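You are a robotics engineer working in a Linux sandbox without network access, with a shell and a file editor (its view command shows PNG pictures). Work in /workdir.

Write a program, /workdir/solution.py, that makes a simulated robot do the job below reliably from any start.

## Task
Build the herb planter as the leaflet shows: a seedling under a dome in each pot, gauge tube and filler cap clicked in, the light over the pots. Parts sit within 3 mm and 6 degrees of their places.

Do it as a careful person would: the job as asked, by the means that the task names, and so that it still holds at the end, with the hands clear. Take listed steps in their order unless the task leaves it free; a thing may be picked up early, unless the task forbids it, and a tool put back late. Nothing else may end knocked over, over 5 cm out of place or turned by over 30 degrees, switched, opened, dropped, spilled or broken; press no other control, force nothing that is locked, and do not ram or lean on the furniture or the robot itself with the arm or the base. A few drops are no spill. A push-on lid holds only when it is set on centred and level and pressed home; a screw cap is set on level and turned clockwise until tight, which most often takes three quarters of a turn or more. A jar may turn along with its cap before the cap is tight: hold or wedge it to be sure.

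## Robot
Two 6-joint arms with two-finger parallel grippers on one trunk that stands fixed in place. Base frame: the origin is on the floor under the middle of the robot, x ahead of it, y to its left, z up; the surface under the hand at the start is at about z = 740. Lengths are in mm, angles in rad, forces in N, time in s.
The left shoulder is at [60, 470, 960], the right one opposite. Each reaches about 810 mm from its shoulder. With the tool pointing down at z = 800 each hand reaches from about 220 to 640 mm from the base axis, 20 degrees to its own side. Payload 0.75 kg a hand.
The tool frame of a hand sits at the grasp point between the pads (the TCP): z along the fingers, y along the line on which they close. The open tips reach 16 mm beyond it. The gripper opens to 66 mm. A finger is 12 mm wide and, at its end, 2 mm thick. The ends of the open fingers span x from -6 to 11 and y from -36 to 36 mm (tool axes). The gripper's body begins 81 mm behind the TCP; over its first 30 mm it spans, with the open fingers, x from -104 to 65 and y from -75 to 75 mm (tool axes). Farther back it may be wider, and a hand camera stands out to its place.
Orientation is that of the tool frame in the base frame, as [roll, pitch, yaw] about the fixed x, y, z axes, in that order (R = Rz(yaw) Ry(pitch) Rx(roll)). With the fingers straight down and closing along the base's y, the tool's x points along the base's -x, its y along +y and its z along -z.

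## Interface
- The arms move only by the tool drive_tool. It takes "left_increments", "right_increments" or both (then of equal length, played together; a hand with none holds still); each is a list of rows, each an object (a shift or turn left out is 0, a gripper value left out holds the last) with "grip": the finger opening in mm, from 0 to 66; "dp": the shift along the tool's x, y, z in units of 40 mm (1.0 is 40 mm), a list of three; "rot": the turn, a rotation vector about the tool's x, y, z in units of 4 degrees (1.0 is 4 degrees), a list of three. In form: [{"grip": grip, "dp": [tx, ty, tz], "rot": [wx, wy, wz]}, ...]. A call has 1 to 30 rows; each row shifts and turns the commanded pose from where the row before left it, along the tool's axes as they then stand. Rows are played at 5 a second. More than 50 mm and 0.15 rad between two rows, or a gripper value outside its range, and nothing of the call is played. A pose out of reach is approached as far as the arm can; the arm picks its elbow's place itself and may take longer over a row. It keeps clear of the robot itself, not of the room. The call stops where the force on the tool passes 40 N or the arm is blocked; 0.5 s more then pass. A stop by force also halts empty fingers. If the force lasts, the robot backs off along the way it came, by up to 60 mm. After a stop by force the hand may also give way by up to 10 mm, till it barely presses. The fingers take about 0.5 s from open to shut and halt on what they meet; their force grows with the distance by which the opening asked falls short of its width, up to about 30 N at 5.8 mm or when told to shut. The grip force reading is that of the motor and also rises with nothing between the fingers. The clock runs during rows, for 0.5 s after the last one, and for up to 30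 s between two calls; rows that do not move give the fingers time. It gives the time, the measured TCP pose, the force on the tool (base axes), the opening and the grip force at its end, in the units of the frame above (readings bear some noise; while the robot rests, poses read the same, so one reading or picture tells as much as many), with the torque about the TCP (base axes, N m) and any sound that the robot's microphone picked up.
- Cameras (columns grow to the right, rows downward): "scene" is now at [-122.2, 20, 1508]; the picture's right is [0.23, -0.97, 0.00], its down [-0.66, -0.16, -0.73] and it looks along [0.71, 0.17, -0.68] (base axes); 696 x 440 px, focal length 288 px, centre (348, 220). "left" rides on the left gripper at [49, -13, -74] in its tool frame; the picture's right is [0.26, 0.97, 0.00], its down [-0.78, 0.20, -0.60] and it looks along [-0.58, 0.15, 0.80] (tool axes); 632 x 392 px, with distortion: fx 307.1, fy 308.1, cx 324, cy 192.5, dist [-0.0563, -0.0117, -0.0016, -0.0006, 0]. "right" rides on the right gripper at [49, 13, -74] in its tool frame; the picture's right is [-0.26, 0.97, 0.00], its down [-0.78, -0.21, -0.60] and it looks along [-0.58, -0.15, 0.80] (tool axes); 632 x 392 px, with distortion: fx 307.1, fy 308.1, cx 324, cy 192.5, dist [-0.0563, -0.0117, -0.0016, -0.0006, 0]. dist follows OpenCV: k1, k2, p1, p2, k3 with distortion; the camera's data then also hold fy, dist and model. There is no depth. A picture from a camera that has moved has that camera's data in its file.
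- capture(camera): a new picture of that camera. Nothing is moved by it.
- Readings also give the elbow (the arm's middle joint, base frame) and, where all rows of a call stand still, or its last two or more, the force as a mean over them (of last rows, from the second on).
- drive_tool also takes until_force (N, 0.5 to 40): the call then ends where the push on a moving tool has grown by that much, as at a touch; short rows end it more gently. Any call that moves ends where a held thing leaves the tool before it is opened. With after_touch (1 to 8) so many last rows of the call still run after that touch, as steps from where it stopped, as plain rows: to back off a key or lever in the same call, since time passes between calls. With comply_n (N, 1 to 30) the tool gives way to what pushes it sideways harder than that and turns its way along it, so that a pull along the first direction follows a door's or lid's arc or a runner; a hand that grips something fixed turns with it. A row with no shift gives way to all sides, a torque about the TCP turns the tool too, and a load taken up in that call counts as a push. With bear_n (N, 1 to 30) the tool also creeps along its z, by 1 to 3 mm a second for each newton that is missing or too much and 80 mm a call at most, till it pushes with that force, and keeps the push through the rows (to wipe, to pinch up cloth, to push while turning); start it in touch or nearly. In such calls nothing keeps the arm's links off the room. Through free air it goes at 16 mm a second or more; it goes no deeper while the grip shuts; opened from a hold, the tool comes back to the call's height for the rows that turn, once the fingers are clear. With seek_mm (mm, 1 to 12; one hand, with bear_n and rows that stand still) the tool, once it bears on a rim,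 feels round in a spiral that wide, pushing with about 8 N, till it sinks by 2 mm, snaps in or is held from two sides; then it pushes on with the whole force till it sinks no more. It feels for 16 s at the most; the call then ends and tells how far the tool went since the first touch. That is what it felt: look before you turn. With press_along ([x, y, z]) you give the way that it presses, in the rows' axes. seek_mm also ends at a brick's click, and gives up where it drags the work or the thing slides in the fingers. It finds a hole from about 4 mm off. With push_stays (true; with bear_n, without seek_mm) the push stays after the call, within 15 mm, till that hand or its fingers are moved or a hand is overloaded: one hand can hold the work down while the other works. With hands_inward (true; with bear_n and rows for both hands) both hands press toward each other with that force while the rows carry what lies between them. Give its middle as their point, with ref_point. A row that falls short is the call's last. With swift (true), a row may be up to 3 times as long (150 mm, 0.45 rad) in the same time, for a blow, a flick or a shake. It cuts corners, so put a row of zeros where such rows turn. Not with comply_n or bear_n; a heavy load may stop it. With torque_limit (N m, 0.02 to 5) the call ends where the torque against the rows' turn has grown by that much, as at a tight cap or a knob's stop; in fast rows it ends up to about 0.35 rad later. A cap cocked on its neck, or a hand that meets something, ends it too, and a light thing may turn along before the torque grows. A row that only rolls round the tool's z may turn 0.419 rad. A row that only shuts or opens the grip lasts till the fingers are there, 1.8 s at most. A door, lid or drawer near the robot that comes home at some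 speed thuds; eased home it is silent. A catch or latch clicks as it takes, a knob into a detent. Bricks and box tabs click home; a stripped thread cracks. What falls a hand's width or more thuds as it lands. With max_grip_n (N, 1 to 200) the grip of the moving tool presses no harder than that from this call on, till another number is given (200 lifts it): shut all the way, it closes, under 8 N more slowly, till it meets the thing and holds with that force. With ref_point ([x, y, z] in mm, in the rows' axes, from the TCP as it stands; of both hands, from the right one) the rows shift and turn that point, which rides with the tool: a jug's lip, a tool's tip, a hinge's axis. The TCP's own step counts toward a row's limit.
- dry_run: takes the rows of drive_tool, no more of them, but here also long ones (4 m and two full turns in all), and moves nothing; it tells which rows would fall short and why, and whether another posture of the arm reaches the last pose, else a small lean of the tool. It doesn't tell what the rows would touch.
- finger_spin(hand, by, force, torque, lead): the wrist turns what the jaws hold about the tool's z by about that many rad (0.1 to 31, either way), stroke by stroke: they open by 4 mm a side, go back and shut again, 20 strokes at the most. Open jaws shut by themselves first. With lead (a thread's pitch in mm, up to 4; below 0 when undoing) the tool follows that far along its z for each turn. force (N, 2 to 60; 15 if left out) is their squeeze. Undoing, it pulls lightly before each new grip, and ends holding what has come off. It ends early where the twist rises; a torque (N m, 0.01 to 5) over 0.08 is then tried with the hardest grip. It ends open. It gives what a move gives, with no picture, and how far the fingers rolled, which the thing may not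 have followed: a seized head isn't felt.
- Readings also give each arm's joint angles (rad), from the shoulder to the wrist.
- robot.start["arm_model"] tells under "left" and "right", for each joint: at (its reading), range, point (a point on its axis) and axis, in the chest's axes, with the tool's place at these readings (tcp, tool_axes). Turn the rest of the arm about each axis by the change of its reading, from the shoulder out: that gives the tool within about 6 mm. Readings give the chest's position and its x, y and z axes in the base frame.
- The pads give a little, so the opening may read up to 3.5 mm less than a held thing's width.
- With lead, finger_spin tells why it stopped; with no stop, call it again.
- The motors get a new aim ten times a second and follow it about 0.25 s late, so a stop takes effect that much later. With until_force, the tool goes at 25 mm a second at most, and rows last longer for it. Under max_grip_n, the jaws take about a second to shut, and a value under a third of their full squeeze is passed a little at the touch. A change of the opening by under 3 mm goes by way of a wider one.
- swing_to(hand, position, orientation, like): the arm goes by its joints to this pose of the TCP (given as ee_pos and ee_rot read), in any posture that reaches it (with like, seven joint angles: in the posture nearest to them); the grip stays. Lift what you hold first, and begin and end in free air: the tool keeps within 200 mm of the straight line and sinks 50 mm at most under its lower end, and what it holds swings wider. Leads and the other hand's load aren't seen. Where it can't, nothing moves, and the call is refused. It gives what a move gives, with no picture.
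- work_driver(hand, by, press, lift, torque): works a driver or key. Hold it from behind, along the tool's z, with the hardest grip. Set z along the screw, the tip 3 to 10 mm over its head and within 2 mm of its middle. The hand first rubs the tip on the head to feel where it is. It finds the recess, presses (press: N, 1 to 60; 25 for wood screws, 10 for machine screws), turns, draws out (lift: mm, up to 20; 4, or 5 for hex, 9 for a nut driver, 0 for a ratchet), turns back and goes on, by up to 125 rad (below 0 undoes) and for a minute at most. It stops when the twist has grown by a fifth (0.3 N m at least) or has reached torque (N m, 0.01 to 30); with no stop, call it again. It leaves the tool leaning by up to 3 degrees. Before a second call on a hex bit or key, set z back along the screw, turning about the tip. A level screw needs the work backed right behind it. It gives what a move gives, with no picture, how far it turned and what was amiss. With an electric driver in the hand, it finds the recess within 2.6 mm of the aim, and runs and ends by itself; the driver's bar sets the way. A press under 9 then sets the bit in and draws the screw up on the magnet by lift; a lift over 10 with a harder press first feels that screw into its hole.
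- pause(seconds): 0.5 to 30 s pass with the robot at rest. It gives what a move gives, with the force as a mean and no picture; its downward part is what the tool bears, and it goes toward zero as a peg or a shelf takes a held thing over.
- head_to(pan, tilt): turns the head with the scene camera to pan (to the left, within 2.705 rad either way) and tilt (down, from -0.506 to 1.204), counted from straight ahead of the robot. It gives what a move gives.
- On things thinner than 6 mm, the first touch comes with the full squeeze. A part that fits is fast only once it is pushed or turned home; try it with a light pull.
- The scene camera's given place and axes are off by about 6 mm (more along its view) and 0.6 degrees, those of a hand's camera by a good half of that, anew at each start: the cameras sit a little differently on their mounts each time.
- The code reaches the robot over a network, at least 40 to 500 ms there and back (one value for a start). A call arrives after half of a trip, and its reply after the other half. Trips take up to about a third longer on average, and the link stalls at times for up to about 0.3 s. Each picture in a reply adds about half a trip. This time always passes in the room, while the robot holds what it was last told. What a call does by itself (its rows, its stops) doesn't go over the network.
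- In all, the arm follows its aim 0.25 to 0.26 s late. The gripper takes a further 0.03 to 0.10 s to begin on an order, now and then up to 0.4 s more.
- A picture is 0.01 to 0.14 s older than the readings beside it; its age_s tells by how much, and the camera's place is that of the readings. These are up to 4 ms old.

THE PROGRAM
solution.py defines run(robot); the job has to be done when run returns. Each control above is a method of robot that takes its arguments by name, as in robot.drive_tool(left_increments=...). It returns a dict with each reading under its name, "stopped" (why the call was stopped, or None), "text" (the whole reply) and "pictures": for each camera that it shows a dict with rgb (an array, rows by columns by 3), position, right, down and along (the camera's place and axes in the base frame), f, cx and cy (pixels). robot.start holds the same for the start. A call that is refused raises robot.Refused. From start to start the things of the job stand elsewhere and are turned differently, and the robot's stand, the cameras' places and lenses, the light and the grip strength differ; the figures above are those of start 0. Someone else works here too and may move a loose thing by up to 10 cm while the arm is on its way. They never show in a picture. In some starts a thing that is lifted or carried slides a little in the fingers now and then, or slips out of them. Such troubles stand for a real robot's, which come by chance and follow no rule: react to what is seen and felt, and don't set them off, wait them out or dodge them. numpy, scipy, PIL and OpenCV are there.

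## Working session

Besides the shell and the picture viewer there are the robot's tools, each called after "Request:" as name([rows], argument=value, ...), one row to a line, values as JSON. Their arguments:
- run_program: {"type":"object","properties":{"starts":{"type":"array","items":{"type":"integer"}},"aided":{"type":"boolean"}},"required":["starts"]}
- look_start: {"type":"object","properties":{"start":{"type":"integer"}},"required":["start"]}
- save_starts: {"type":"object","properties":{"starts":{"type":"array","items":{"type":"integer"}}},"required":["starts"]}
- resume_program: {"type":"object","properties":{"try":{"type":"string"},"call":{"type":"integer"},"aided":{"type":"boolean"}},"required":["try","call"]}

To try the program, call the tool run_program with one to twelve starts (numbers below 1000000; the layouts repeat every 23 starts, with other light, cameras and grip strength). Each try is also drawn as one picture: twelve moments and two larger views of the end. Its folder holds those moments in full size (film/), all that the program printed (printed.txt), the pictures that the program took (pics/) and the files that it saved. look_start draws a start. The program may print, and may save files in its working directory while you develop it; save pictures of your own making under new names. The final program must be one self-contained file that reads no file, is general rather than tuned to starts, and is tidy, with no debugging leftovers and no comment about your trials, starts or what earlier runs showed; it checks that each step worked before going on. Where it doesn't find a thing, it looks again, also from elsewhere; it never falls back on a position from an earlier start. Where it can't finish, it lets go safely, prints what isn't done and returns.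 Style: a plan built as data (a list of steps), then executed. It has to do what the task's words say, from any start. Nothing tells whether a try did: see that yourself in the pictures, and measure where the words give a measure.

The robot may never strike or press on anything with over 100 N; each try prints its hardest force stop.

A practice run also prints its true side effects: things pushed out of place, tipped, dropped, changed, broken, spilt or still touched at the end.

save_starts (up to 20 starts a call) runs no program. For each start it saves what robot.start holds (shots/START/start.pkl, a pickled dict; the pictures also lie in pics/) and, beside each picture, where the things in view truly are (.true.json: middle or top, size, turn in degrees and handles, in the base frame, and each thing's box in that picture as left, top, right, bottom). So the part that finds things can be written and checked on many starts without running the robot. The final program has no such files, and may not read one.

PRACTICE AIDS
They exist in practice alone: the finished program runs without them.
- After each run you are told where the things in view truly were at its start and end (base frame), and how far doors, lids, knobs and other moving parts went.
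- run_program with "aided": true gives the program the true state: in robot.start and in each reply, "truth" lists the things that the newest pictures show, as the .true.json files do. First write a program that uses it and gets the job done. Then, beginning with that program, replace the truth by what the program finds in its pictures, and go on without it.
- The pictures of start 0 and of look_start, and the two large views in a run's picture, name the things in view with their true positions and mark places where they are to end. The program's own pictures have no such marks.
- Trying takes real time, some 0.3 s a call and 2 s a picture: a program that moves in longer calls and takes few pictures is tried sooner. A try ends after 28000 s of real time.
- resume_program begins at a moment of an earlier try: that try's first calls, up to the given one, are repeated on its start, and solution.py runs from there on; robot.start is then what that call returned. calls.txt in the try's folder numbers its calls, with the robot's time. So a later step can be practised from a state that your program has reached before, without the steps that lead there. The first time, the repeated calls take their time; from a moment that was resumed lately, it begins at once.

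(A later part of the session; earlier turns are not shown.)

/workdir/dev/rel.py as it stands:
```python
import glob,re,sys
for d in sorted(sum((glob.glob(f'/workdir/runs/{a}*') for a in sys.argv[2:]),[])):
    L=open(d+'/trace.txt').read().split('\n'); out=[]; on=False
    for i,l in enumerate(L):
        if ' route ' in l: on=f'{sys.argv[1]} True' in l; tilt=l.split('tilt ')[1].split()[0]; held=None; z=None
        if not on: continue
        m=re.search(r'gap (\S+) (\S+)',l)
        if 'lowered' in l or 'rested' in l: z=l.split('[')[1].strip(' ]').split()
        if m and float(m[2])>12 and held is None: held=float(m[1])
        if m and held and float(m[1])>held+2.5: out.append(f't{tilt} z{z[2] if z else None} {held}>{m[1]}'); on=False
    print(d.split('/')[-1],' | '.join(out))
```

```bash
cd /workdir/dev; python rel.py dome 033 034 | tail -30; cat sm.sh tr.sh; grep -n "CHECKPOINT\|TROUBLE\|route" /workdir/runs/034_start74*/trace.txt | tail -50 | cut -c1-220
```

```text
033_start46 t24 z3.2 42.0>50.5 | t8 z2.6 42.0>50.9 | t0 z2.3 41.6>50.4 | t0 z2.3 41.4>50.5
033_start48 t8 z1.3 41.5>50.5 | t8 z0.7 41.8>50.6 | t16 z2.9 41.8>50.8 | t39 z0.9 41.6>50.6
033_start55 t32 z1. 41.4>50.5 | t16 z1.8 42.2>50.9 | t0 z2. 42.2>50.9 | t0 z0.3 42.2>50.9
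033_start60 t24 z0.8 42.2>51.2 | t16 z3.3 41.9>50.9 | t8 z1.8 41.8>50.7 | t32 z0.6 41.9>50.9
033_start61 
033_start62 t16 z0.7 41.7>50.7 | t32 z1.6 42.0>51.0 | t16 z1.8 41.7>50.7 | t8 z2.6 42.0>51.0
033_start63 t16 z2.5 42.0>51.2 | t8 z2.1 42.0>51.0 | t0 z0.7 42.2>51.2 | t0 z2.6 42.0>51.2
033_start64 t24 z1. 41.8>50.5 | t16 z2.3 42.0>51.0 | t0 z0.3 42.0>50.5 | t45 z-0. 42.0>51.0
033_start65 
033_start66 
033_start67 t0 z1.1 42.0>51.0 | t8 z1.6 41.9>51.0 | t0 z1.9 41.5>50.4 | t16 z0.8 41.6>50.6
033_start68 t16 z2.4 42.2>51.2 | t8 z1.7 41.7>50.7 | t0 z2.6 42.2>51.0 | t0 z2. 41.7>50.7
034_start69 t24 z3.1 42.0>52.9 | t8 z2.4 42.0>53.1 | t0 z2. 41.8>52.5 | t0 z2.3 41.6>52.5
034_start70 t32 z3.9 41.9>52.8 | t16 z2.9 41.7>52.6 | t0 z0.8 42.0>52.9 | t0 z2.7 41.9>52.9
034_start71 
034_start72 t8 z2.7 42.0>53.0 | t8 z1.2 42.2>53.3 | t24 z0.9 42.0>52.8 | t32 z0.9 41.8>52.8
034_start73 
034_start74 t24 z3.2 42.0>52.8 | t16 z2.8 41.6>52.6 | t0 z0.4 42.0>53.0
034_start75 
034_start76 
034_start77 t39 z0.6 41.8>52.8 | t24 z3. 41.8>52.8 | t8 z1.8 41.8>52.8 | t45 z0.8 41.8>52.8
034_start78 t39 z1.2 42.1>53.2 | t24 z1.7 41.9>52.9 | t8 z-0.4 41.9>52.9 | t0 z1.9 42.1>53.2
034_start79 
034_start80 t0 z2. 41.7>52.8 | t16 z3.2 41.7>52.5 | t8 z3.5 42.0>52.8 | t32 z0.8 42.0>53.1
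#!/bin/bash
# sm.sh RUN : short summary of each start of a run
for d in /workdir/runs/$1*; do echo "== $(basename $d) $(grep -E '^[0-9]+ [0-9]+s' $d/trace.txt | tail -1 | cut -d' ' -f1,2) $(tail -1 $d/printed.txt | cut -c1-150)"
awk '/^[0-9]/{n=$1} /CHECKPOINT/{last=$2$3; if (t>1) printf "  [%s touches %d]\n", last, t; t=0} /touched/{t++} /TROUBLE|FAILED|reviewed|stopped|False$|heard: [^s]/{print "  " n, "after " last ":", $0}' $d/trace.txt | tr -s ' ' | cut -c1-${2:-220}; done
#!/bin/bash
# tr.sh RUN from to
f=$(ls -d /workdir/runs/$1*|head -1)/trace.txt
awk -v a=$2 -v b=$3 '/^[0-9]/{n=$1} n>=a&&n<=b' $f | sed 's/stops so far: [0-9]*, the hardest at [0-9]* N//; s/(the readings are from after the stop)//; s/press_along/pa/' | awk '/^    miss/{printf " %s",$0; next}{printf "\n%s",$0}END{print ""}' | tr -s ' ' | cut -c1-${4:-330}
43:    CHECKPOINT survey 42
44:    route 0.1 trough False left tilt 8 q [0.97, 0.73, 1.37, 0.09, 0.92, -0.61] [1.06, 0.82, 1.21, -0.0, 0.98, 0.01]
70:    CHECKPOINT site_trough 59
71:    route 1.0 deck True left tilt 8 q [0.13, 0.62, 1.63, -0.05, 1.02, 2.83] [0.87, 0.79, 1.12, 0.03, 1.09, -0.18]
124:    CHECKPOINT deck 89
125:    route 0.6 float True right tilt 16 q [0.2, 0.39, 1.86, -0.09, 0.62, 0.27] [0.78, 0.74, 1.22, 0.0, 0.9, -0.01]
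169:    CHECKPOINT float 114
170:    route 3.7 filler cap True right tilt 32 q [0.21, 0.78, 1.52, -0.78, 0.75, 1.7] [1.12, 0.94, 0.94, -0.05, 0.7, 0.09]
232:    CHECKPOINT filler cap 151
233:    route 0.8 gauge tube True right tilt 16 q [0.8, 0.27, 2.25, -0.48, 0.61, 1.72] [0.8, 0.72, 1.17, -0.09, 0.98, 0.31]
274:    CHECKPOINT gauge tube 175
275:    route 2.1 pot True right tilt 16 q [0.16, 0.84, 1.17, -0.05, 0.86, 0.16] [1.17, 0.92, 0.91, -0.04, 1.04, 0.13]
322:    CHECKPOINT pot 1 201
323:    route 0.9 pot True right tilt 8 q [-0.0, 0.38, 2.02, -0.11, 0.62, 0.57] [1.05, 0.86, 1.01, -0.0, 1.14, 0.0]
369:    CHECKPOINT pot 2 227
370:    route 0.4 pot True right tilt 0 q [0.83, 0.37, 2.0, -0.0, 0.77, 0.38] [0.94, 0.84, 1.04, 0.0, 1.26, 0.67]
415:    CHECKPOINT pot 3 252
416:    route 3.9 pot True left tilt 32 q [0.64, 0.89, 1.15, 0.37, 0.61, -0.65] [1.04, 0.92, 0.98, -0.21, 0.71, 0.38]
460:    CHECKPOINT pot 4 277
461:    route 0.1 seedling True left tilt 0 q [1.16, 0.74, 1.32, -0.0, 1.08, -0.51] [0.98, 0.5, 1.63, -0.0, 1.01, -0.07]
508:    CHECKPOINT seedling 1 303
509:    route 0.9 seedling True right tilt 8 q [0.65, 0.38, 1.99, -0.06, 0.64, 0.29] [1.06, 0.85, 0.99, -0.0, 1.16, 0.01]
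555:    CHECKPOINT seedling 2 329
556:    route 0.4 seedling True right tilt 8 q [0.3, 0.33, 2.08, 0.1, 0.61, -0.52] [0.96, 0.73, 1.22, -0.07, 1.07, 0.46]
603:    CHECKPOINT seedling 3 355
604:    route 0.1 seedling True right tilt 0 q [0.09, 0.11, 2.46, -0.0, 0.58, -0.06] [0.81, 0.73, 1.2, 0.0, 1.21, 0.29]
653:    CHECKPOINT seedling 4 382
654:    route 1.3 dome True right tilt 24 q [0.51, 0.7, 1.56, -0.5, 0.63, 1.15] [1.17, 0.8, 1.12, -0.07, 0.8, 0.16]
719:    CHECKPOINT dome 1 417
720:    route 0.5 dome True right tilt 16 q [0.58, 0.72, 1.49, -0.15, 0.68, 0.45] [1.08, 0.75, 1.19, -0.1, 0.94, 0.34]
779:    CHECKPOINT dome 2 449
780:    route 0.4 dome True right tilt 0 q [0.44, 0.27, 2.32, -0.0, 0.54, -0.11] [0.94, 0.82, 1.02, 0.0, 1.3, 0.68]
841:    CHECKPOINT dome 3 482
842:    TROUBLE no grasp takes the dome 4 to its seat
854:    TROUBLE no grasp takes the dome 4 to its seat
866:    TROUBLE no grasp takes the dome 4 to its seat
878:    TROUBLE no grasp takes the dome 4 to its seat
890:    TROUBLE no grasp takes the dome 4 to its seat
902:    TROUBLE no grasp takes the dome 4 to its seat
914:    TROUBLE no grasp takes the dome 4 to its seat
926:    TROUBLE no grasp takes the dome 4 to its seat
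938:    TROUBLE no grasp takes the dome 4 to its seat
950:    TROUBLE no grasp takes the dome 4 to its seat
962:    TROUBLE no grasp takes the dome 4 to its seat
974:    TROUBLE no grasp takes the dome 4 to its seat
979:    CHECKPOINT withdraw 573
```

```bash
cd /workdir/dev; python ends.py 034; cat ends.py; cat src/40_vision.py
```

```text
import sys,glob,cv2,numpy as np
from show import sheet
ims=[]
for d in sorted(glob.glob(f'/workdir/runs/{sys.argv[1]}*')):
    im=cv2.imread(d+'/film.png'); h,w=im.shape[:2]
    f=sorted(glob.glob(d+'/film/*.png'))[-1]; im=cv2.imread(f)
    im=cv2.resize(im,(480,int(480*im.shape[0]/im.shape[1])),interpolation=cv2.INTER_AREA); cv2.putText(im,d.split('/')[-1],(5,20),0,.6,(0,255,0),2); ims.append(im)
sheet(ims,4,'/tmp/v.png')
# ---------------------------------------------------------------- pictures

# One finger's hull: x, distance from the gripping plane, z in the tool's axes; and its three plain edges.
FINGER = np.array([(-0.32, -0.73, 12.74), (9.92, -0.58, 13.0), (9.15, 1.25, 13.0), (-22.9, 5.4, -51), (23.0, 28.6, -53.5),
                   (26, 6, -51), (-23, 28, -53), (21, 30, -76), (-21, 30, -76), (21, 7, -76), (-21, 7, -76)])
FINGER_EDGES = ((0, 3, 0.05, 0.7, 16), (0, 1, 0.2, 0.8, 5), (2, 4, 0.05, 0.6, 16))


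def finger_corners(gap):
    return [(FINGER + (0, gap / 2, 0)) * (1, sign, 1) for sign in (1, -1)]


class Fingers:
    """The open fingers as a shape in the tool's axes."""

    clear, marks, middle, radius = False, (), np.zeros(3), 60.0

    def __init__(self, gap):
        lines = [(corners[a], corners[b] - corners[a], np.linspace(*shares)[:, None])
                 for corners in finger_corners(gap) for a, b, *shares in FINGER_EDGES]
        self.points = np.vstack([start + shares * way for start, way, shares in lines])
        self.spans = np.vstack([(shares[1] - shares[0] + 0 * shares) * way for _, way, shares in lines])

    def edges(self, eye):
        return self.points, self.spans


class Thing:
    def __init__(self, shape, pose):
        self.shape, self.pose = shape, pose

    @property
    def middle(self):
        return carry(self.pose, self.shape.middle)

    def distance(self, points):
        return self.shape.distance(carry(invert(self.pose), points))

    def hides(self, points, eye):
        back = invert(self.pose)
        return self.shape.blocks(carry(back, points), carry(back, eye), 0.6)


def ramp(values, low, high):
    return np.clip((values - low) / (high - low), 0, 1)


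def balanced(rgb):
    """A picture's log colours, freed of exposure and colour cast by the blue of the table."""
    logs = np.log(cv2.GaussianBlur(rgb.astype(np.float32), (0, 0), 0.8) + 8)
    where = lattice([1], np.linspace(-0.6, 0.6, rgb.shape[0]), np.linspace(-1, 1, rgb.shape[1])).astype(np.float32)
    some, colours = where[::13], logs.reshape(-1, 3)[::13]
    cast = np.array([[0.2] * 3, [0.0] * 3, [0.0] * 3])
    for _ in range(4):
        red, green, blue = (colours - some @ cast).T
        table = (blue - red > 0.28) & (np.abs(green - (red + blue) / 2) < 0.12) & (green > 4.0)
        if table.sum() > 400:
            spots, excess = some[table], colours[table] - (4.35, 4.61, 4.83)
            light = excess.mean(1, keepdims=True)
            cast = np.linalg.solve(spots.T @ spots + np.diag([0, 50, 50]), spots.T @ (excess - light))
            cast[0] += np.median(light)
    return logs - (where @ cast.astype(np.float32)).reshape(logs.shape)


def colours_of(rgb):
    """How well each pixel matches each named colour, from 0 to 255."""
    red, green, blue = balanced(rgb).transpose(2, 0, 1)
    light, tint, cool = (red + green + blue) / 3, green - (red + blue) / 2, blue - red
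    plain = ramp(np.abs(cool), 0.4, 0.25) * ramp(tint, 0.16, 0.1)
    matches = {
        "green": ramp(tint, 0.14, 0.24) * ramp(green - red, 0, 0.06) * ramp(light, 2.8, 3.2),
        "blue": ramp(cool, 0.2, 0.35) * ramp(light, 3.0, 3.4) * ramp(tint, 0.2, 0.12),
        "white": plain * ramp(light, 4.9, 5.2),
        "pale": plain * ramp(light, 4.0, 4.4),
        "dark": ramp(light, 3.9, 3.4) * ramp(tint, 0.25, 0.15),
        "orange": ramp(-cool, 0.45, 0.7) * ramp(tint, 0.04, 0.12) * ramp(light, 4.1, 4.5),
        "red": ramp(red - green, 0.3, 0.55) * ramp(red, 3.9, 4.3),
    }
    return {name: (255 * match).astype(np.uint8) for name, match in matches.items()}


class View:
    """One picture, with the camera's pose as the calibration corrects it."""

    def __init__(self, picture, calibration=None, gap=66.0):
        left, _, right = np.linalg.svd(np.array([picture["right"], picture["down"], picture["along"]], float).T)
        self.given = frame(picture["position"], left @ right)
        self.focal = np.array([picture["f"], picture.get("fy", picture["f"])])
        self.centre = np.array([picture["cx"], picture["cy"]])
        self.lens = np.array(picture.get("dist", np.zeros(5)), float)
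        self.rgb = np.asarray(picture["rgb"], np.uint8)
        self.calibration, self.gap = calibration, gap
        self.reading = calibration and self.given @ invert(calibration.given_mount)
        self.slack = np.zeros(6)
        self.spread = np.repeat((0.07 * DEG, 0.4) if calibration else (0.8 * DEG, 8.0), 3)
        self.layers = {}
        self.update()

    def update(self):
        if self.calibration:
            self.tool = self.calibration.true_pose(self.reading)
            self.pose = self.tool @ self.calibration.mount @ motion(self.slack)
        else:
            self.pose = self.given @ motion(self.slack)
        self.eye = self.pose[:3, 3]

    def pixels(self, local):
        """Where points given in the camera's axes show; far outside if they are not in front."""
        depth = np.maximum(local[..., 2], 1e-3)
        x, y = local[..., 0] / depth, local[..., 1] / depth
        k1, k2, p1, p2, _ = self.lens.tolist()
        x, y = np.clip(x, -50, 50), np.clip(y, -50, 50)
        r2 = np.minimum(x * x + y * y, 2.2)
        gain = 1 + r2 * (k1 + r2 * k2) + 2 * (p1 * y + p2 * x) * (r2 < 2.2)
        return np.stack([(x * gain + p2 * r2) * float(self.focal[0]) + float(self.centre[0]),
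                         (y * gain + p1 * r2) * float(self.focal[1]) + float(self.centre[1])], -1)

    def project(self, points):
        return self.pixels((points - self.eye) @ self.pose[:3, :3])

    def layer(self, name):
        """The open area, the smoothed picture, a colour's match or, for a blur, the edges' directions."""
        if name not in self.layers:
            if name == "open":
                self.layers[name] = self.open_area()
            elif name == "smooth":
                self.layers[name] = cv2.GaussianBlur(self.rgb.astype(np.uint16) * 64, (0, 0), 0.6)
            elif isinstance(name, str):
                self.layers.update(colours_of(self.rgb))
            else:
                self.layers[name] = self.edge_field(name)
        return self.layers[name]

    def edge_field(self, blur):
        smooth = cv2.GaussianBlur(self.rgb.astype(np.float32), (0, 0), 0.8)
        gx, gy = (cv2.Sobel(smooth, cv2.CV_32F, *order, scale=0.125) for order in ((1, 0), (0, 1)))
        xx, yy, xy = (gx * gx).sum(2), (gy * gy).sum(2), (gx * gy).sum(2)
        field = np.dstack([xx - yy, 2 * xy]) / (xx + yy + 16)[..., None] * self.layer("open")[..., None]
        return np.rint(127 * cv2.GaussianBlur(field, (0, 0), blur)).astype(np.int8)

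    def open_area(self):
        """1 where the picture shows the room, 0 on the fingers and at the border."""
        area = np.zeros(self.rgb.shape[:2], np.uint8)
        area[3:-3, 3:-3] = 1
        if self.calibration:
            to_camera = invert(self.calibration.mount)
            for corners in finger_corners(self.gap):
                between = np.linspace(0, 1, 9)[:, None, None, None]
                local = carry(to_camera, (corners[:, None] * between + corners * (1 - between)).reshape(-1, 3))
                hull = cv2.convexHull(np.rint(self.pixels(local[local[:, 2] > 8])).astype(np.int32))
                cv2.fillConvexPoly(area, hull, 0)
                cv2.polylines(area, [hull], True, 0, 7)
        return area

    def unexplained(self, things, floors=()):
        """The open area without what the known things cover, and without the edges of the floors."""
        area = self.layer("open").copy()
        for floor in floors:
            points, spans = floor.shape.edges(carry(invert(floor.pose), self.eye))
            ends = carry(invert(self.pose) @ floor.pose, np.stack([points - spans / 2, points + spans / 2], 1))
            cv2.polylines(area, list(np.rint(self.pixels(ends[(ends[..., 2] > 60).all(1)])).astype(np.int32)), False, 0, 4)
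        for thing in things:
            local = carry(invert(self.pose) @ thing.pose, thing.shape.skin)
            if self.faces(thing) and (local[:, 2] > 20).any():
                hull = cv2.convexHull(np.rint(self.pixels(local[local[:, 2] > 20])).astype(np.int32))
                cv2.fillConvexPoly(area, hull, 0)
                cv2.polylines(area, [hull], True, 0, 3)
        return area

    def look_up(self, name, pixels):
        layer = self.layer(name) if isinstance(name, (str, float)) else name
        columns = np.clip(pixels[..., 0] + 0.5, 0, layer.shape[1] - 1).astype(np.intp)
        rows = np.clip(pixels[..., 1] + 0.5, 0, layer.shape[0] - 1).astype(np.intp)
        return layer[rows, columns]

    def shows(self, points, others=()):
        """Which points lie in the open part of the picture and behind none of the other things."""
        shown = self.look_up("open", self.project(points)) > 0
        for other in others:
            if other.shape.clear or not shown.any():
                continue
            ways, middle = points - self.eye, other.middle - self.eye
            along = np.clip(ways @ middle / (ways * ways).sum(1), 0, 1)
            near = np.flatnonzero(shown & (np.linalg.norm(along[:, None] * ways - middle, axis=1) < other.shape.radius))
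            if len(near):
                shown[near] = ~other.hides(points[near], self.eye)
        return shown

    def weight(self, point):
        """How much this picture counts for what stands at a point."""
        return min(1.0, 400 / length(point - self.eye)) ** 2 if self.calibration else 0.3

    def faces(self, thing):
        """Whether any of the thing may be in the picture."""
        local = carry(invert(self.pose), thing.middle)
        return bool((np.abs(local[:2]) - local[2] * np.array([1.2, 0.75]) < 1.6 * thing.shape.radius).all())

    def find_edges(self, pixels, normals, reach):
        """For each pixel, the way along its normal to the likeliest edge, and whether there is one."""
        ways = np.arange(-reach - 1.5, reach + 1.6, 0.5)
        spots = (pixels[:, None] + ways[:, None] * normals[:, None]).astype(np.float32)
        aside = (normals[:, None, ::-1] * (1, -1)).astype(np.float32)
        profile = sum(cv2.remap(self.layer("smooth"), spots + k * aside, None, cv2.INTER_LINEAR) for k in (-1, 0, 1)) / np.float32(192)
        slope = np.linalg.norm(profile[:, 4:] - profile[:, :-4] + 2 * (profile[:, 3:-1] - profile[:, 1:-3]), axis=2) / 4
        before, peak, after, ways = slope[:, :-2], slope[:, 1:-1], slope[:, 2:], ways[3:-3]
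        merit = peak / (peak + 8) * np.exp(-(ways / reach) ** 2) * ((peak >= before) & (peak > after) & (peak > 2.5))
        pick = np.arange(len(pixels)), merit.argmax(1)
        bend = np.minimum(before[pick] - 2 * peak[pick] + after[pick], -1e-6)
        found = ways[pick[1]] + 0.25 * np.clip((before[pick] - after[pick]) / bend, -1, 1)
        return found, (merit[pick] > 0) * np.minimum(peak[pick] / 8, 1)

    def forget(self):
        self.layers.clear()


# ---------------------------------------------------------------- fitting models to pictures

class Outline:
    """The edges of one thing that one view shows, and where the picture has them."""

    def __init__(self, view, thing, scene):
        self.view, self.thing = view, thing
        points, spans = thing.shape.edges(carry(invert(thing.pose), view.eye))
        shown = view.shows(carry(thing.pose, points), [other for other in scene if other is not thing])
        self.points, self.spans = points[shown], spans[shown]

    def near(self, point, reach):
        close = np.linalg.norm(self.points - point, axis=1) < reach
        self.points, self.spans = self.points[close], self.spans[close]
        return self

    def trace(self):
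        """Where the edges should show, with their normals and weights."""
        pixels = self.view.project(carry(self.thing.pose, self.points))
        along = (self.view.project(carry(self.thing.pose, self.points + 0.1 * self.spans)) - pixels) * 10
        stretch = np.linalg.norm(along, axis=1) + 1e-9
        self.normals, self.weights = along[:, ::-1] * (1, -1) / stretch[:, None], np.minimum(stretch / 5, 1)
        return pixels

    def measure(self, reach):
        pixels = self.trace()
        way, self.strength = self.view.find_edges(pixels, self.normals, reach)
        self.found = pixels + way[:, None] * self.normals
        return self

    def doubt(self, point):
        """How unsure these edges would leave the place of a point of the thing, in mm."""
        self.trace()
        slopes = (self.slopes() @ adjoint(frame(point)))[:, 2:] * (0.01, 1, 1, 1)
        matrix = slopes.T @ (self.weights[:, None] * slopes) / (1 + self.weights.sum() / 80)
        return math.sqrt(np.trace(np.linalg.inv(matrix + np.diag([0.02, 0.02, 0.02, 1.0]))[:3, :3]))

    def misses(self):
        return ((self.found - self.view.project(carry(self.thing.pose, self.points))) * self.normals).sum(1)

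    def slopes(self):
        """How far each edge moves in the picture with a small step of the thing, in the base frame."""
        points = carry(self.thing.pose, self.points)
        pixels = self.view.project(points[:, None] + np.r_[np.zeros((1, 3)), 0.1 * np.eye(3)])
        shifts = ((pixels[:, 1:] - pixels[:, :1]) * self.normals[:, None]).sum(2) * 10
        return np.c_[np.cross(points, shifts), shifts]

    def equations(self, scale):
        misses, slopes = self.misses(), self.slopes()
        weights = self.weights * self.strength / (1 + (misses / scale) ** 2) ** 2 / scale**2
        weights /= 1 + self.weights.sum() / 80
        return slopes.T @ (weights[:, None] * slopes), slopes.T @ (weights * misses)

    def support(self):
        """How much edge lies where the model has it, and how much there should be."""
        return np.array([self.weights @ ((self.strength > 0) & (np.abs(self.misses()) < 1.1)), self.weights.sum()])


class Fit:
    """A thing's pose as a step from a first guess, with its spread in the axes of an anchor."""

    def __init__(self, thing, spread, anchor=None):
        self.thing, self.guess, self.spread = thing, thing.pose, np.array(spread, float)
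        self.anchor = frame(thing.pose[:3, 3]) if anchor is None else anchor
        self.step, self.doubt, self.agreed, self.seen = np.zeros(6), self.spread, 0.0, 0.0

    def update(self):
        self.thing.pose = self.anchor @ motion(self.step) @ invert(self.anchor) @ self.guess

    def slopes(self):
        return adjoint(self.anchor @ frame(self.step[3:]))

    @property
    def support(self):
        return self.agreed / max(self.seen, 1e-6)

    @property
    def rating(self):
        """About 1 where the pictures show the thing as they should, and less where they show little of it."""
        return self.agreed / (self.seen + 3) / self.thing.shape.sharp


def spread_of(shift, height, tilt, yaw):
    return np.array([tilt * DEG, tilt * DEG, yaw * DEG, shift, shift, height])


def adjust(views, fits, scene, reaches=(5, 3, 2), calibrate=False):
    """Moves the things, and with calibrate the cameras too, till the models' edges lie on the pictures'."""
    unknowns = {id(fit): (fit.step, fit.spread) for fit in fits}
    for view in views if calibrate else ():
        unknowns[id(view)] = (view.slack, view.spread)
        if view.calibration:
            unknowns[id(view.calibration)] = (view.calibration.values, Calibration.SPREAD)
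    ends = np.cumsum([len(values) for values, _ in unknowns.values()])
    places = {key: np.arange(end - len(unknowns[key][0]), end) for key, end in zip(unknowns, ends)}
    firmness = np.concatenate([spread for _, spread in unknowns.values()]) ** -2.0
    for index, reach in enumerate(reaches):
        if index in (0, len(reaches) - 1):
            outlines = [(fit, Outline(view, fit.thing, scene)) for view in views for fit in fits if view.faces(fit.thing)]
            outlines = [(fit, outline) for fit, outline in outlines if len(outline.points) > 3]
        for _, outline in outlines:
            outline.measure(reach)
        for _ in range(3):
            matrix, pull = np.diag(firmness), -firmness * np.concatenate([values for values, _ in unknowns.values()])
            cameras = {view: camera_slopes(view) for view in views} if calibrate else {}
            for fit, outline in outlines:
                terms = [(id(fit), fit.slopes())] + cameras.get(outline.view, [])
                place, slopes = np.concatenate([places[key] for key, _ in terms]), np.hstack([s for _, s in terms])
                own_matrix, own_pull = outline.equations(0.4 * reach)
                matrix[np.ix_(place, place)] += slopes.T @ own_matrix @ slopes
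                pull[place] += slopes.T @ own_pull
            change = np.linalg.solve(matrix, pull)
            for key, (values, _) in unknowns.items():
                values += change[places[key]]
            for item in fits + list(cameras):
                item.update()
    doubts = np.sqrt(np.diag(np.linalg.inv(matrix)))
    for fit in fits:
        fit.doubt = doubts[places[id(fit)]]
        fit.agreed, fit.seen = sum((outline.support() for owner, outline in outlines if owner is fit), np.zeros(2))
    return outlines


def camera_slopes(view):
    terms = [(id(view), -adjoint(view.pose))]
    if view.calibration:
        terms.append((id(view.calibration), -view.calibration.slopes(view.reading, view.pose)))
    return terms
```

```bash
cd /workdir/dev; ./tr.sh 034_start74 382 482 260 | grep -v "capture" | tail -120; tail -30 /workdir/runs/034_start74*/printed.txt | cut -c1-300; ls /workdir/runs/034_start74*/ | head -40
```

```text
 load dome step [ 0.7 0.3 -0.1] [-0.1 0.1 -0.1] doubt [0.5 0.2 1. ] [0.1 0.1 0.2] rating 0.75 seen 129 vs truth 
 refit deck step [ 0. 0. -0.] [0.3 0.2 0. ] doubt [0.1 0.1 0.2] [0.3 0.1 0.2] rating 0.86 seen 168 vs truth 
402 974s r 7 [311.6 97.9 873.7] F [0.6 0.6 1.3] gap 42.0 24.0 miss [-0.1 0.6 2.5] [ 0.3 -0.1 -0.1]
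403 976s r 6 [311.6 97.6 863.4] F [ 0.1 -0.3 0.8] gap 42.0 24.2 
 lowered [-0.2 0.3 1.7]
404 979s r 6 [310.9 97.2 849.1] F [-1. -1.3 2.1] gap 42.0 24.6 
 lowered [-1.2 -0.3 -0.6]
405 981s r 7 [313.3 96.3 847.1] F [0.6 1. 1.8] gap 42.0 24.1 miss [ 1.2 -0.8 -2.7] [ 0.3 0.1 -0.2]
406 983s r 7 [311.7 96.6 848.1] F [0.9 0.7 0.9] gap 42.0 24.4 miss [-0.5 -0.6 -1.4] [-0. 0.1 -0. ]
407 986s r 7 [311.3 96.9 849.6] F [-1.8 -4.9 1.4] gap 42.0 23.8 miss [-0.6 -0.3 0.4] [-0.2 0.1 -0.1]
408 988s r 7 [312.5 97.3 849.8] F [-2.7 -7.1 -0.1] gap 42.0 24.7 miss [0.9 0.3 0.1] [ 0. -0.1 -0.1]
409 992s r 14 {'bear_n': 3.0, 'pa': [0.44, -0.01, 0.9]} [313.8 100. 845.7] F [-1.9 -3.3 5.8] gap 42.0 23.8 
 touched [2. 3.3 8.5]
410 994s r 9 [310.4 95.7 841.5] F [-1.7 -7.3 7.6] gap 41.8 24.0 
 pressed 6.605553910555634 [-1.8 -1.8 4.3]
411 997s r 7 [310.6 95.3 839.6] F [-0.4 -0.8 15. ] gap 41.8 23.3 
 pressed 8 [-1.6 -2.1 2.4]
412 999s r 7 [311.5 96.7 840.4] F [-2. -6.1 7. ] gap 41.8 23.3 
 rested [-0.5 -0.5 3.2]
413 1001s r 3 [312.1 98.4 841. ] F [0.1 1.5 2.2] gap 52.8 0.1 
414 1004s r 10 [314. 102.4 875.4] F [ 1.3 1.4 -4.6] gap 52.8 0.1 
415 1005s r 0 {'position': [314.0, 102.4, 890.4], 'orientation': [-3.13, 0.46, -2.04]} [311.8 98.5 876.1] F [-3.3 -4.7 -1.2] gap 52.8 0.1 
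416 1007s r 7 [287.6 59.9 897.4] F [0.8 3. 0. ] gap 52.8 0.1 
 refit deck step [ 0. 0. -0.2] [-0.1 0.5 0. ] doubt [0.1 0.1 0.2] [0.3 0.2 0.3] rating 0.88 seen 159 vs truth 
 fit_seated dome step [ 3.8 -1.3 -0. ] [-0.1 1.1 1.1] doubt [0.7 0.6 2. ] [0.5 0.7 0.6] rating 0.70 seen 99 vs truth 
 verdict dome 1 rating 0.70 True
 CHECKPOINT dome 1 417
 route 0.5 dome True right tilt 16 q [0.58, 0.72, 1.49, -0.15, 0.68, 0.45] [1.08, 0.75, 1.19, -0.1, 0.94, 0.34]
418 1013s r 14 [ 501.3 -191.3 845.2] F [0.3 0.4 1.9] gap 52.8 0.2 
 refit dome step [0. 0. 0.] [-0.5 -0.3 0. ] doubt [0.1 0.1 0. ] [0.2 0.1 0.5] rating 0.87 seen 131 vs truth 
420 1016s r 7 [ 518.8 -191.5 817.5] F [0.2 1.1 2.7] gap 57.9 0.1 
421 1019s r 7 [ 519.2 -189.1 813.6] F [-3.8 -2.3 1.6] gap 57.9 0.1 miss [-1.1 -0.2 -2.9] [-0.1 0.1 0.1]
 refit dome step [ 0. 0. -0.] [-0.1 0.2 0. ] doubt [0.1 0.1 0. ] [0.2 0.1 0.3] rating 0.88 seen 150 vs truth 
423 1022s r 6 [ 521.2 -188.6 811.1] F [1.4 0.1 2. ] gap 57.9 0.1 miss [1.1 0.2 1.5] [ 0.4 -0.5 0.1]
424 1024s r 5 [ 519.1 -188.9 799. ] F [-1.6 -0.7 1.7] gap 57.9 0.0 
 lowered [-1.1 -0.1 -1. ]
425 1026s r 5 [ 518.5 -189.2 787.8] F [-3.2 -1.7 2.2] gap 57.9 0.2 
 lowered [-1.7 -0.3 -1.1]
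426 1028s r 5 [ 520.3 -187.4 778.6] F [-0.8 -1.2 2.3] gap 57.9 0.0 
 lowered [0. 1.6 0.7]
427 1030s r 7 [ 522.6 -190.6 778. ] F [1.7 0.5 2.4] gap 57.9 0.1 miss [ 2.4 -1.6 0.1] [ 0.2 -0.4 -0.3]
428 1032s r 7 [ 520.5 -190. 777.3] F [2.1 0.8 2.1] gap 57.9 0.0 miss [ 0. -0.8 -0.6] [-0.1 0.1 0.2]
429 1034s r 3 [ 519.6 -188.8 777.1] F [-1.1 -1.9 3.3] gap 41.6 24.1 
430 1037s r 9 [ 522.1 -188.8 800.5] F [ 0.6 0.3 -4.9] gap 41.6 24.3 
431 1042s r 19 [408.4 37. 892.8] F [1.1 1.8 2.3] gap 41.6 23.8 
 load dome step [-0.8 3.3 0.1] [-0.4 -0.1 -0.8] doubt [0.5 0.3 1. ] [0.1 0.1 0.2] rating 0.71 seen 130 vs truth 
 refit deck step [ 0. 0. -0.4] [-0.4 0.1 0. ] doubt [0.1 0.1 0.1] [0.1 0.1 0.2] rating 0.86 seen 247 vs truth 
433 1046s r 8 [346. 34. 866.8] F [ 3.2 7.1 -1.6] gap 41.6 24.1 
434 1049s r 8 [350.9 37.9 883.9] F [-2.7 -4.2 0. ] gap 41.6 23.7 miss [2.9 0.2 6.1] [ 0.7 -0.4 -0.2]
 load dome step [ 0.7 0.7 -0.1] [ 0.5 -0. -0.1] doubt [0.4 0.2 1. ] [0.1 0.1 0.2] rating 0.74 seen 131 vs truth 
 refit deck step [0. 0. 0.] [0.3 0.4 0. ] doubt [0.1 0.1 0.1] [0.2 0.2 0.2] rating 0.91 seen 129 vs truth 
436 1052s r 8 [348.4 39.9 878.5] F [1.1 1.3 1.5] gap 41.6 24.0 miss [-0.4 1.3 5.9] [ 0.4 -0.5 0.4]
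437 1054s r 6 [349.6 38.4 873.1] F [0.6 1.3 1.7] gap 41.6 23.6 miss [ 0.4 -0.6 -0.1] [-0.1 0.2 -0.4]
438 1056s r 5 [348.3 38.9 860.3] F [0.5 1.9 2.1] gap 41.6 23.7 
 lowered [-1. 0.1 -1.8]
439 1058s r 5 [348.8 39.8 853.8] F [0.3 1.2 2.5] gap 41.6 24.1 
 lowered [-0.5 1.3 2.7]
440 1060s r 7 [350.6 37.8 850.1] F [-0.7 -0.1 2.1] gap 41.6 23.7 miss [ 1.3 -0.8 -1. ] [ 0. -0. -0.4]
441 1063s r 7 [349.5 38.8 849.6] F [0.9 1.6 1.7] gap 41.6 23.9 miss [ 0. 0.2 -1.4] [-0. 0. 0.1]
442 1066s r 14 {'bear_n': 3.0, 'pa': [0.31, -0.02, 0.95]} [349.5 39.1 845.7] F [-2.4 -5.5 3.5] gap 41.6 23.5 
 touched [0.3 0.7 7. ]
443 1069s r 8 [347.7 36. 841.1] F [ 0.4 -0.4 1. ] gap 41.6 24.4 
 pressed 6.340442946822643 [-2.1 -2.9 2.5]
444 1071s r 5 [348.2 37.5 841.4] F [ 0.3 -1.7 1.4] gap 41.6 24.2 
 rested [-1.4 -1.3 2.8]
445 1072s r 3 [348.9 37.2 841.3] F [-1.8 -1.8 1.1] gap 52.6 0.1 
446 1075s r 10 [351.5 42.1 877.8] F [ 1.2 1.1 -4.7] gap 52.6 0.0 
447 1077s r 0 {'position': [351.5, 42.1, 892.8], 'orientation': [3.14, 0.3, -2.31]} [349.5 38.7 879.7] F [-4.1 -5.4 -1.6] gap 52.6 0.1 
448 1079s r 7 [330.4 24.5 913.6] F [1.1 0.9 1.1] gap 52.6 0.0 
 refit deck step [0. 0. 0.3] [-0.4 0. 0. ] doubt [0.1 0.1 0.1] [0.2 0.2 0.2] rating 0.85 seen 235 vs truth 
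 fit_seated dome step [-0.4 -3.1 0. ] [ 1.2 -0.5 1.3] doubt [0.4 0.6 2. ] [0.5 0.3 0.7] rating 0.87 seen 108 vs truth 
 verdict dome 2 rating 0.87 True
 CHECKPOINT dome 2 449
 route 0.4 dome True right tilt 0 q [0.44, 0.27, 2.32, -0.0, 0.54, -0.11] [0.94, 0.82, 1.02, 0.0, 1.3, 0.68]
450 1085s r 15 [ 310. -352. 849.3] F [0.4 0.5 3.1] gap 52.6 0.0 
 refit dome step [0. 0. 0.] [-0.7 -0.6 0. ] doubt [0.1 0.1 0. ] [0.3 0.2 0.5] rating 1.04 seen 84 vs truth 
452 1088s r 6 [ 327.2 -345.7 819.3] F [-0.4 0.3 3. ] gap 57.6 0.1 
453 1090s r 6 [ 331.8 -342.7 815.3] F [-2.2 -1.3 1.5] gap 57.6 0.0 miss [ 1.8 1.2 -0.6] [ 0.2 -0.1 0. ]
 refit dome step [0. 0. 0.] [0.2 0.4 0. ] doubt [0.1 0.1 0. ] [0.2 0.1 0.3] rating 1.06 seen 93 vs truth 
455 1093s r 6 [ 330.4 -344.6 809. ] F [-0.2 0. 3.3] gap 57.6 0.0 miss [ 0.1 -1.1 0.1] [-0. 0. -0.1]
456 1095s r 5 [ 330.8 -343.7 798.9] F [ 1.4 -0.1 3.6] gap 57.6 0.0 
 lowered [ 0.4 -0.1 0.5]
457 1097s r 5 [ 330.5 -343.4 787.6] F [0.7 0.1 2.9] gap 57.6 0.1 
 lowered [ 0. 0.4 -0.2]
458 1099s r 5 [ 330.4 -343.2 777. ] F [1.2 0.1 3.5] gap 57.6 0.0 
 lowered [-0.1 0.7 -0.2]
459 1100s r 3 [ 330.9 -343.7 776.8] F [1.5 0.6 5.5] gap 42.0 24.0 
460 1103s r 9 [ 328. -343.8 801.9] F [-1.1 -0.5 -5.1] gap 42.0 23.9 
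461 1108s r 19 [387.3 -24.1 893.5] F [ 0.8 -0.3 2.1] gap 42.0 23.6 
 load dome step [-0.1 0.9 0.1] [ 0.4 0.2 -0.4] doubt [0.3 0.2 1. ] [0.1 0.1 0.2] rating 0.76 seen 128 vs truth 
 refit deck step [ 0. 0. -0.1] [-0.5 0. 0. ] doubt [0.1 0.1 0.1] [0.2 0.3 0.2] rating 0.98 seen 102 vs truth 
463 1112s r 6 [387.7 -23.9 879.7] F [0.1 1.6 2. ] gap 42.0 24.1 
464 1114s r 7 [387.5 -23.6 873.4] F [2.7 2.7 1.8] gap 42.0 23.9 miss [-0.1 -1.4 -4.4] [-0.3 -0.2 0.4]
 load dome step [0.2 1.2 0. ] [0.2 0. 0.7] doubt [0.3 0.2 1. ] [0.1 0.1 0.3] rating 0.71 seen 129 vs truth 
 refit deck step [0. 0. 0.] [0. 0. 0.] doubt [0.1 0.1 0.1] [0.2 0.3 0.3] rating 1.03 seen 71 vs truth 
466 1118s r 7 [388. -22.1 872.7] F [-0.2 0.4 0. ] gap 42.0 24.1 miss [ 0.4 0.2 -0.3] [ 0.1 0.3 -0.3]
467 1119s r 5 [386.4 -21.9 863.7] F [2.2 2.5 1.6] gap 42.0 24.2 
 lowered [-1.1 0.6 1.6]
468 1122s r 6 [387. -21.4 855.2] F [-0.4 0.8 2.8] gap 42.0 23.9 
 lowered [-0.4 1.3 3.7]
469 1124s r 6 [389. -22.3 854.8] F [0.2 0.7 5.8] gap 42.0 23.7 miss [1.5 0.2 3.3] [ 0.1 -0.1 0.1]
470 1126s r 7 [387.9 -23.9 847.9] F [-1.1 -0.9 2. ] gap 42.0 24.0 miss [ 0.1 -1.7 -3.9] [-0.5 0.1 0. ]
471 1128s r 7 [387.8 -23.5 848. ] F [1.9 2.3 2.1] gap 42.0 23.6 miss [ 0.2 -0.7 -2.4] [-0.4 -0.1 0.1]
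472 1131s r 7 [387.2 -23.4 846.4] F [2.6 3.3 0.8] gap 42.0 23.5 miss [-0.7 -0.5 -3.7] [-0.2 0.4 0.1]
473 1133s r 7 [386.8 -21.5 854.2] F [0.7 1.4 1.7] gap 42.0 24.2 miss [-0.1 1.6 5.2] [ 0.3 -0.5 -0.3]
474 1135s r 7 [388.5 -23.2 853.4] F [-0.9 -0.6 2.4] gap 42.0 24.2 miss [ 0.9 -1.2 0.8] [0.1 0.3 0.2]
475 1138s r 7 [387.2 -23.3 849.8] F [0.7 1.9 1.8] gap 42.0 23.9 miss [-0.8 -0.5 -2.6] [-0. -0. -0.2]
476 1142s r 14 {'bear_n': 3.0, 'pa': [0.03, -0.02, 1.0]} [388.2 -22.1 839.4] F [-1.7 -2. 5.5] gap 42.0 23.7 
 touched [0.7 0.7 0.4]
477 1143s r 4 [387.3 -23.2 839.4] F [-0.7 -1.4 0.2] gap 42.0 24.2 
 rested [-0.3 -0.6 0.4]
478 1145s r 3 [386.7 -23.4 841.2] F [-3.2 -3.9 0. ] gap 53.0 0.0 
479 1148s r 10 [387.1 -21.4 872.6] F [ 1.8 1.6 -3.3] gap 53.0 0.1 
480 1149s r 0 {'position': [387.1, -21.4, 887.6], 'orientation': [3.14, 0.02, -2.84]} [384.9 -24.5 877.2] F [-5.7 -7.2 -1. ] gap 53.0 0.0 
481 1152s r 7 [360.8 -27.1 902.4] F [4.6 6.6 0.3] gap 53.0 0.0 
 refit deck step [ 0. 0. -0.] [ 0.1 -0.3 0. ] doubt [0.1 0.1 0.1] [0.2 0.2 0.3] rating 0.94 seen 153 vs truth 
 fit_seated dome step [0.3 2.6 0. ] [-2.1 -0.3 -0.6] doubt [0.7 0.8 2. ] [0.6 0.4 0.6] rating 0.83 seen 85 vs truth 
 verdict dome 3 rating 0.83 True
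 CHECKPOINT dome 3 482
 TROUBLE no grasp takes the dome 4 to its seat
Trying again, since no grasp takes the dome 4 to its seat.
Trying again, since no grasp takes the dome 4 to its seat.
Trying again, since no grasp takes the dome 4 to its seat.
Trying again, since no grasp takes the dome 4 to its seat.
Trying again, since no grasp takes the dome 4 to its seat.
Trying again, since no grasp takes the dome 4 to its seat.
Trying again, since no grasp takes the dome 4 to its seat.
Trying again, since no grasp takes the dome 4 to its seat.
Trying again, since no grasp takes the dome 4 to its seat.
Trying again, since no grasp takes the dome 4 to its seat.
Trying again, since no grasp takes the dome 4 to its seat.
Trying again, since no grasp takes the dome 4 to its seat.
FAILED dome 4
undone ['dome 4', 'post', 'lamp'] cpu 216
calls.txt
cp_deck.pkl
cp_dome_1.pkl
cp_dome_2.pkl
cp_dome_3.pkl
cp_filler_cap.pkl
cp_float.pkl
cp_gauge_tube.pkl
cp_pot_1.pkl
cp_pot_2.pkl
cp_pot_3.pkl
cp_pot_4.pkl
cp_seedling_1.pkl
cp_seedling_2.pkl
cp_seedling_3.pkl
cp_seedling_4.pkl
cp_site_trough.pkl
cp_survey.pkl
cp_withdraw.pkl
film
film.png
pics
printed.txt
raw.pkl
review0490.pkl
review0498.pkl
review0506.pkl
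review0514.pkl
review0522.pkl
review0530.pkl
review0538.pkl
review0546.pkl
review0554.pkl
review0562.pkl
review0570.pkl
solution.py
trace.txt
v0044.jpg
v0044.pkl
v0047.jpg
```

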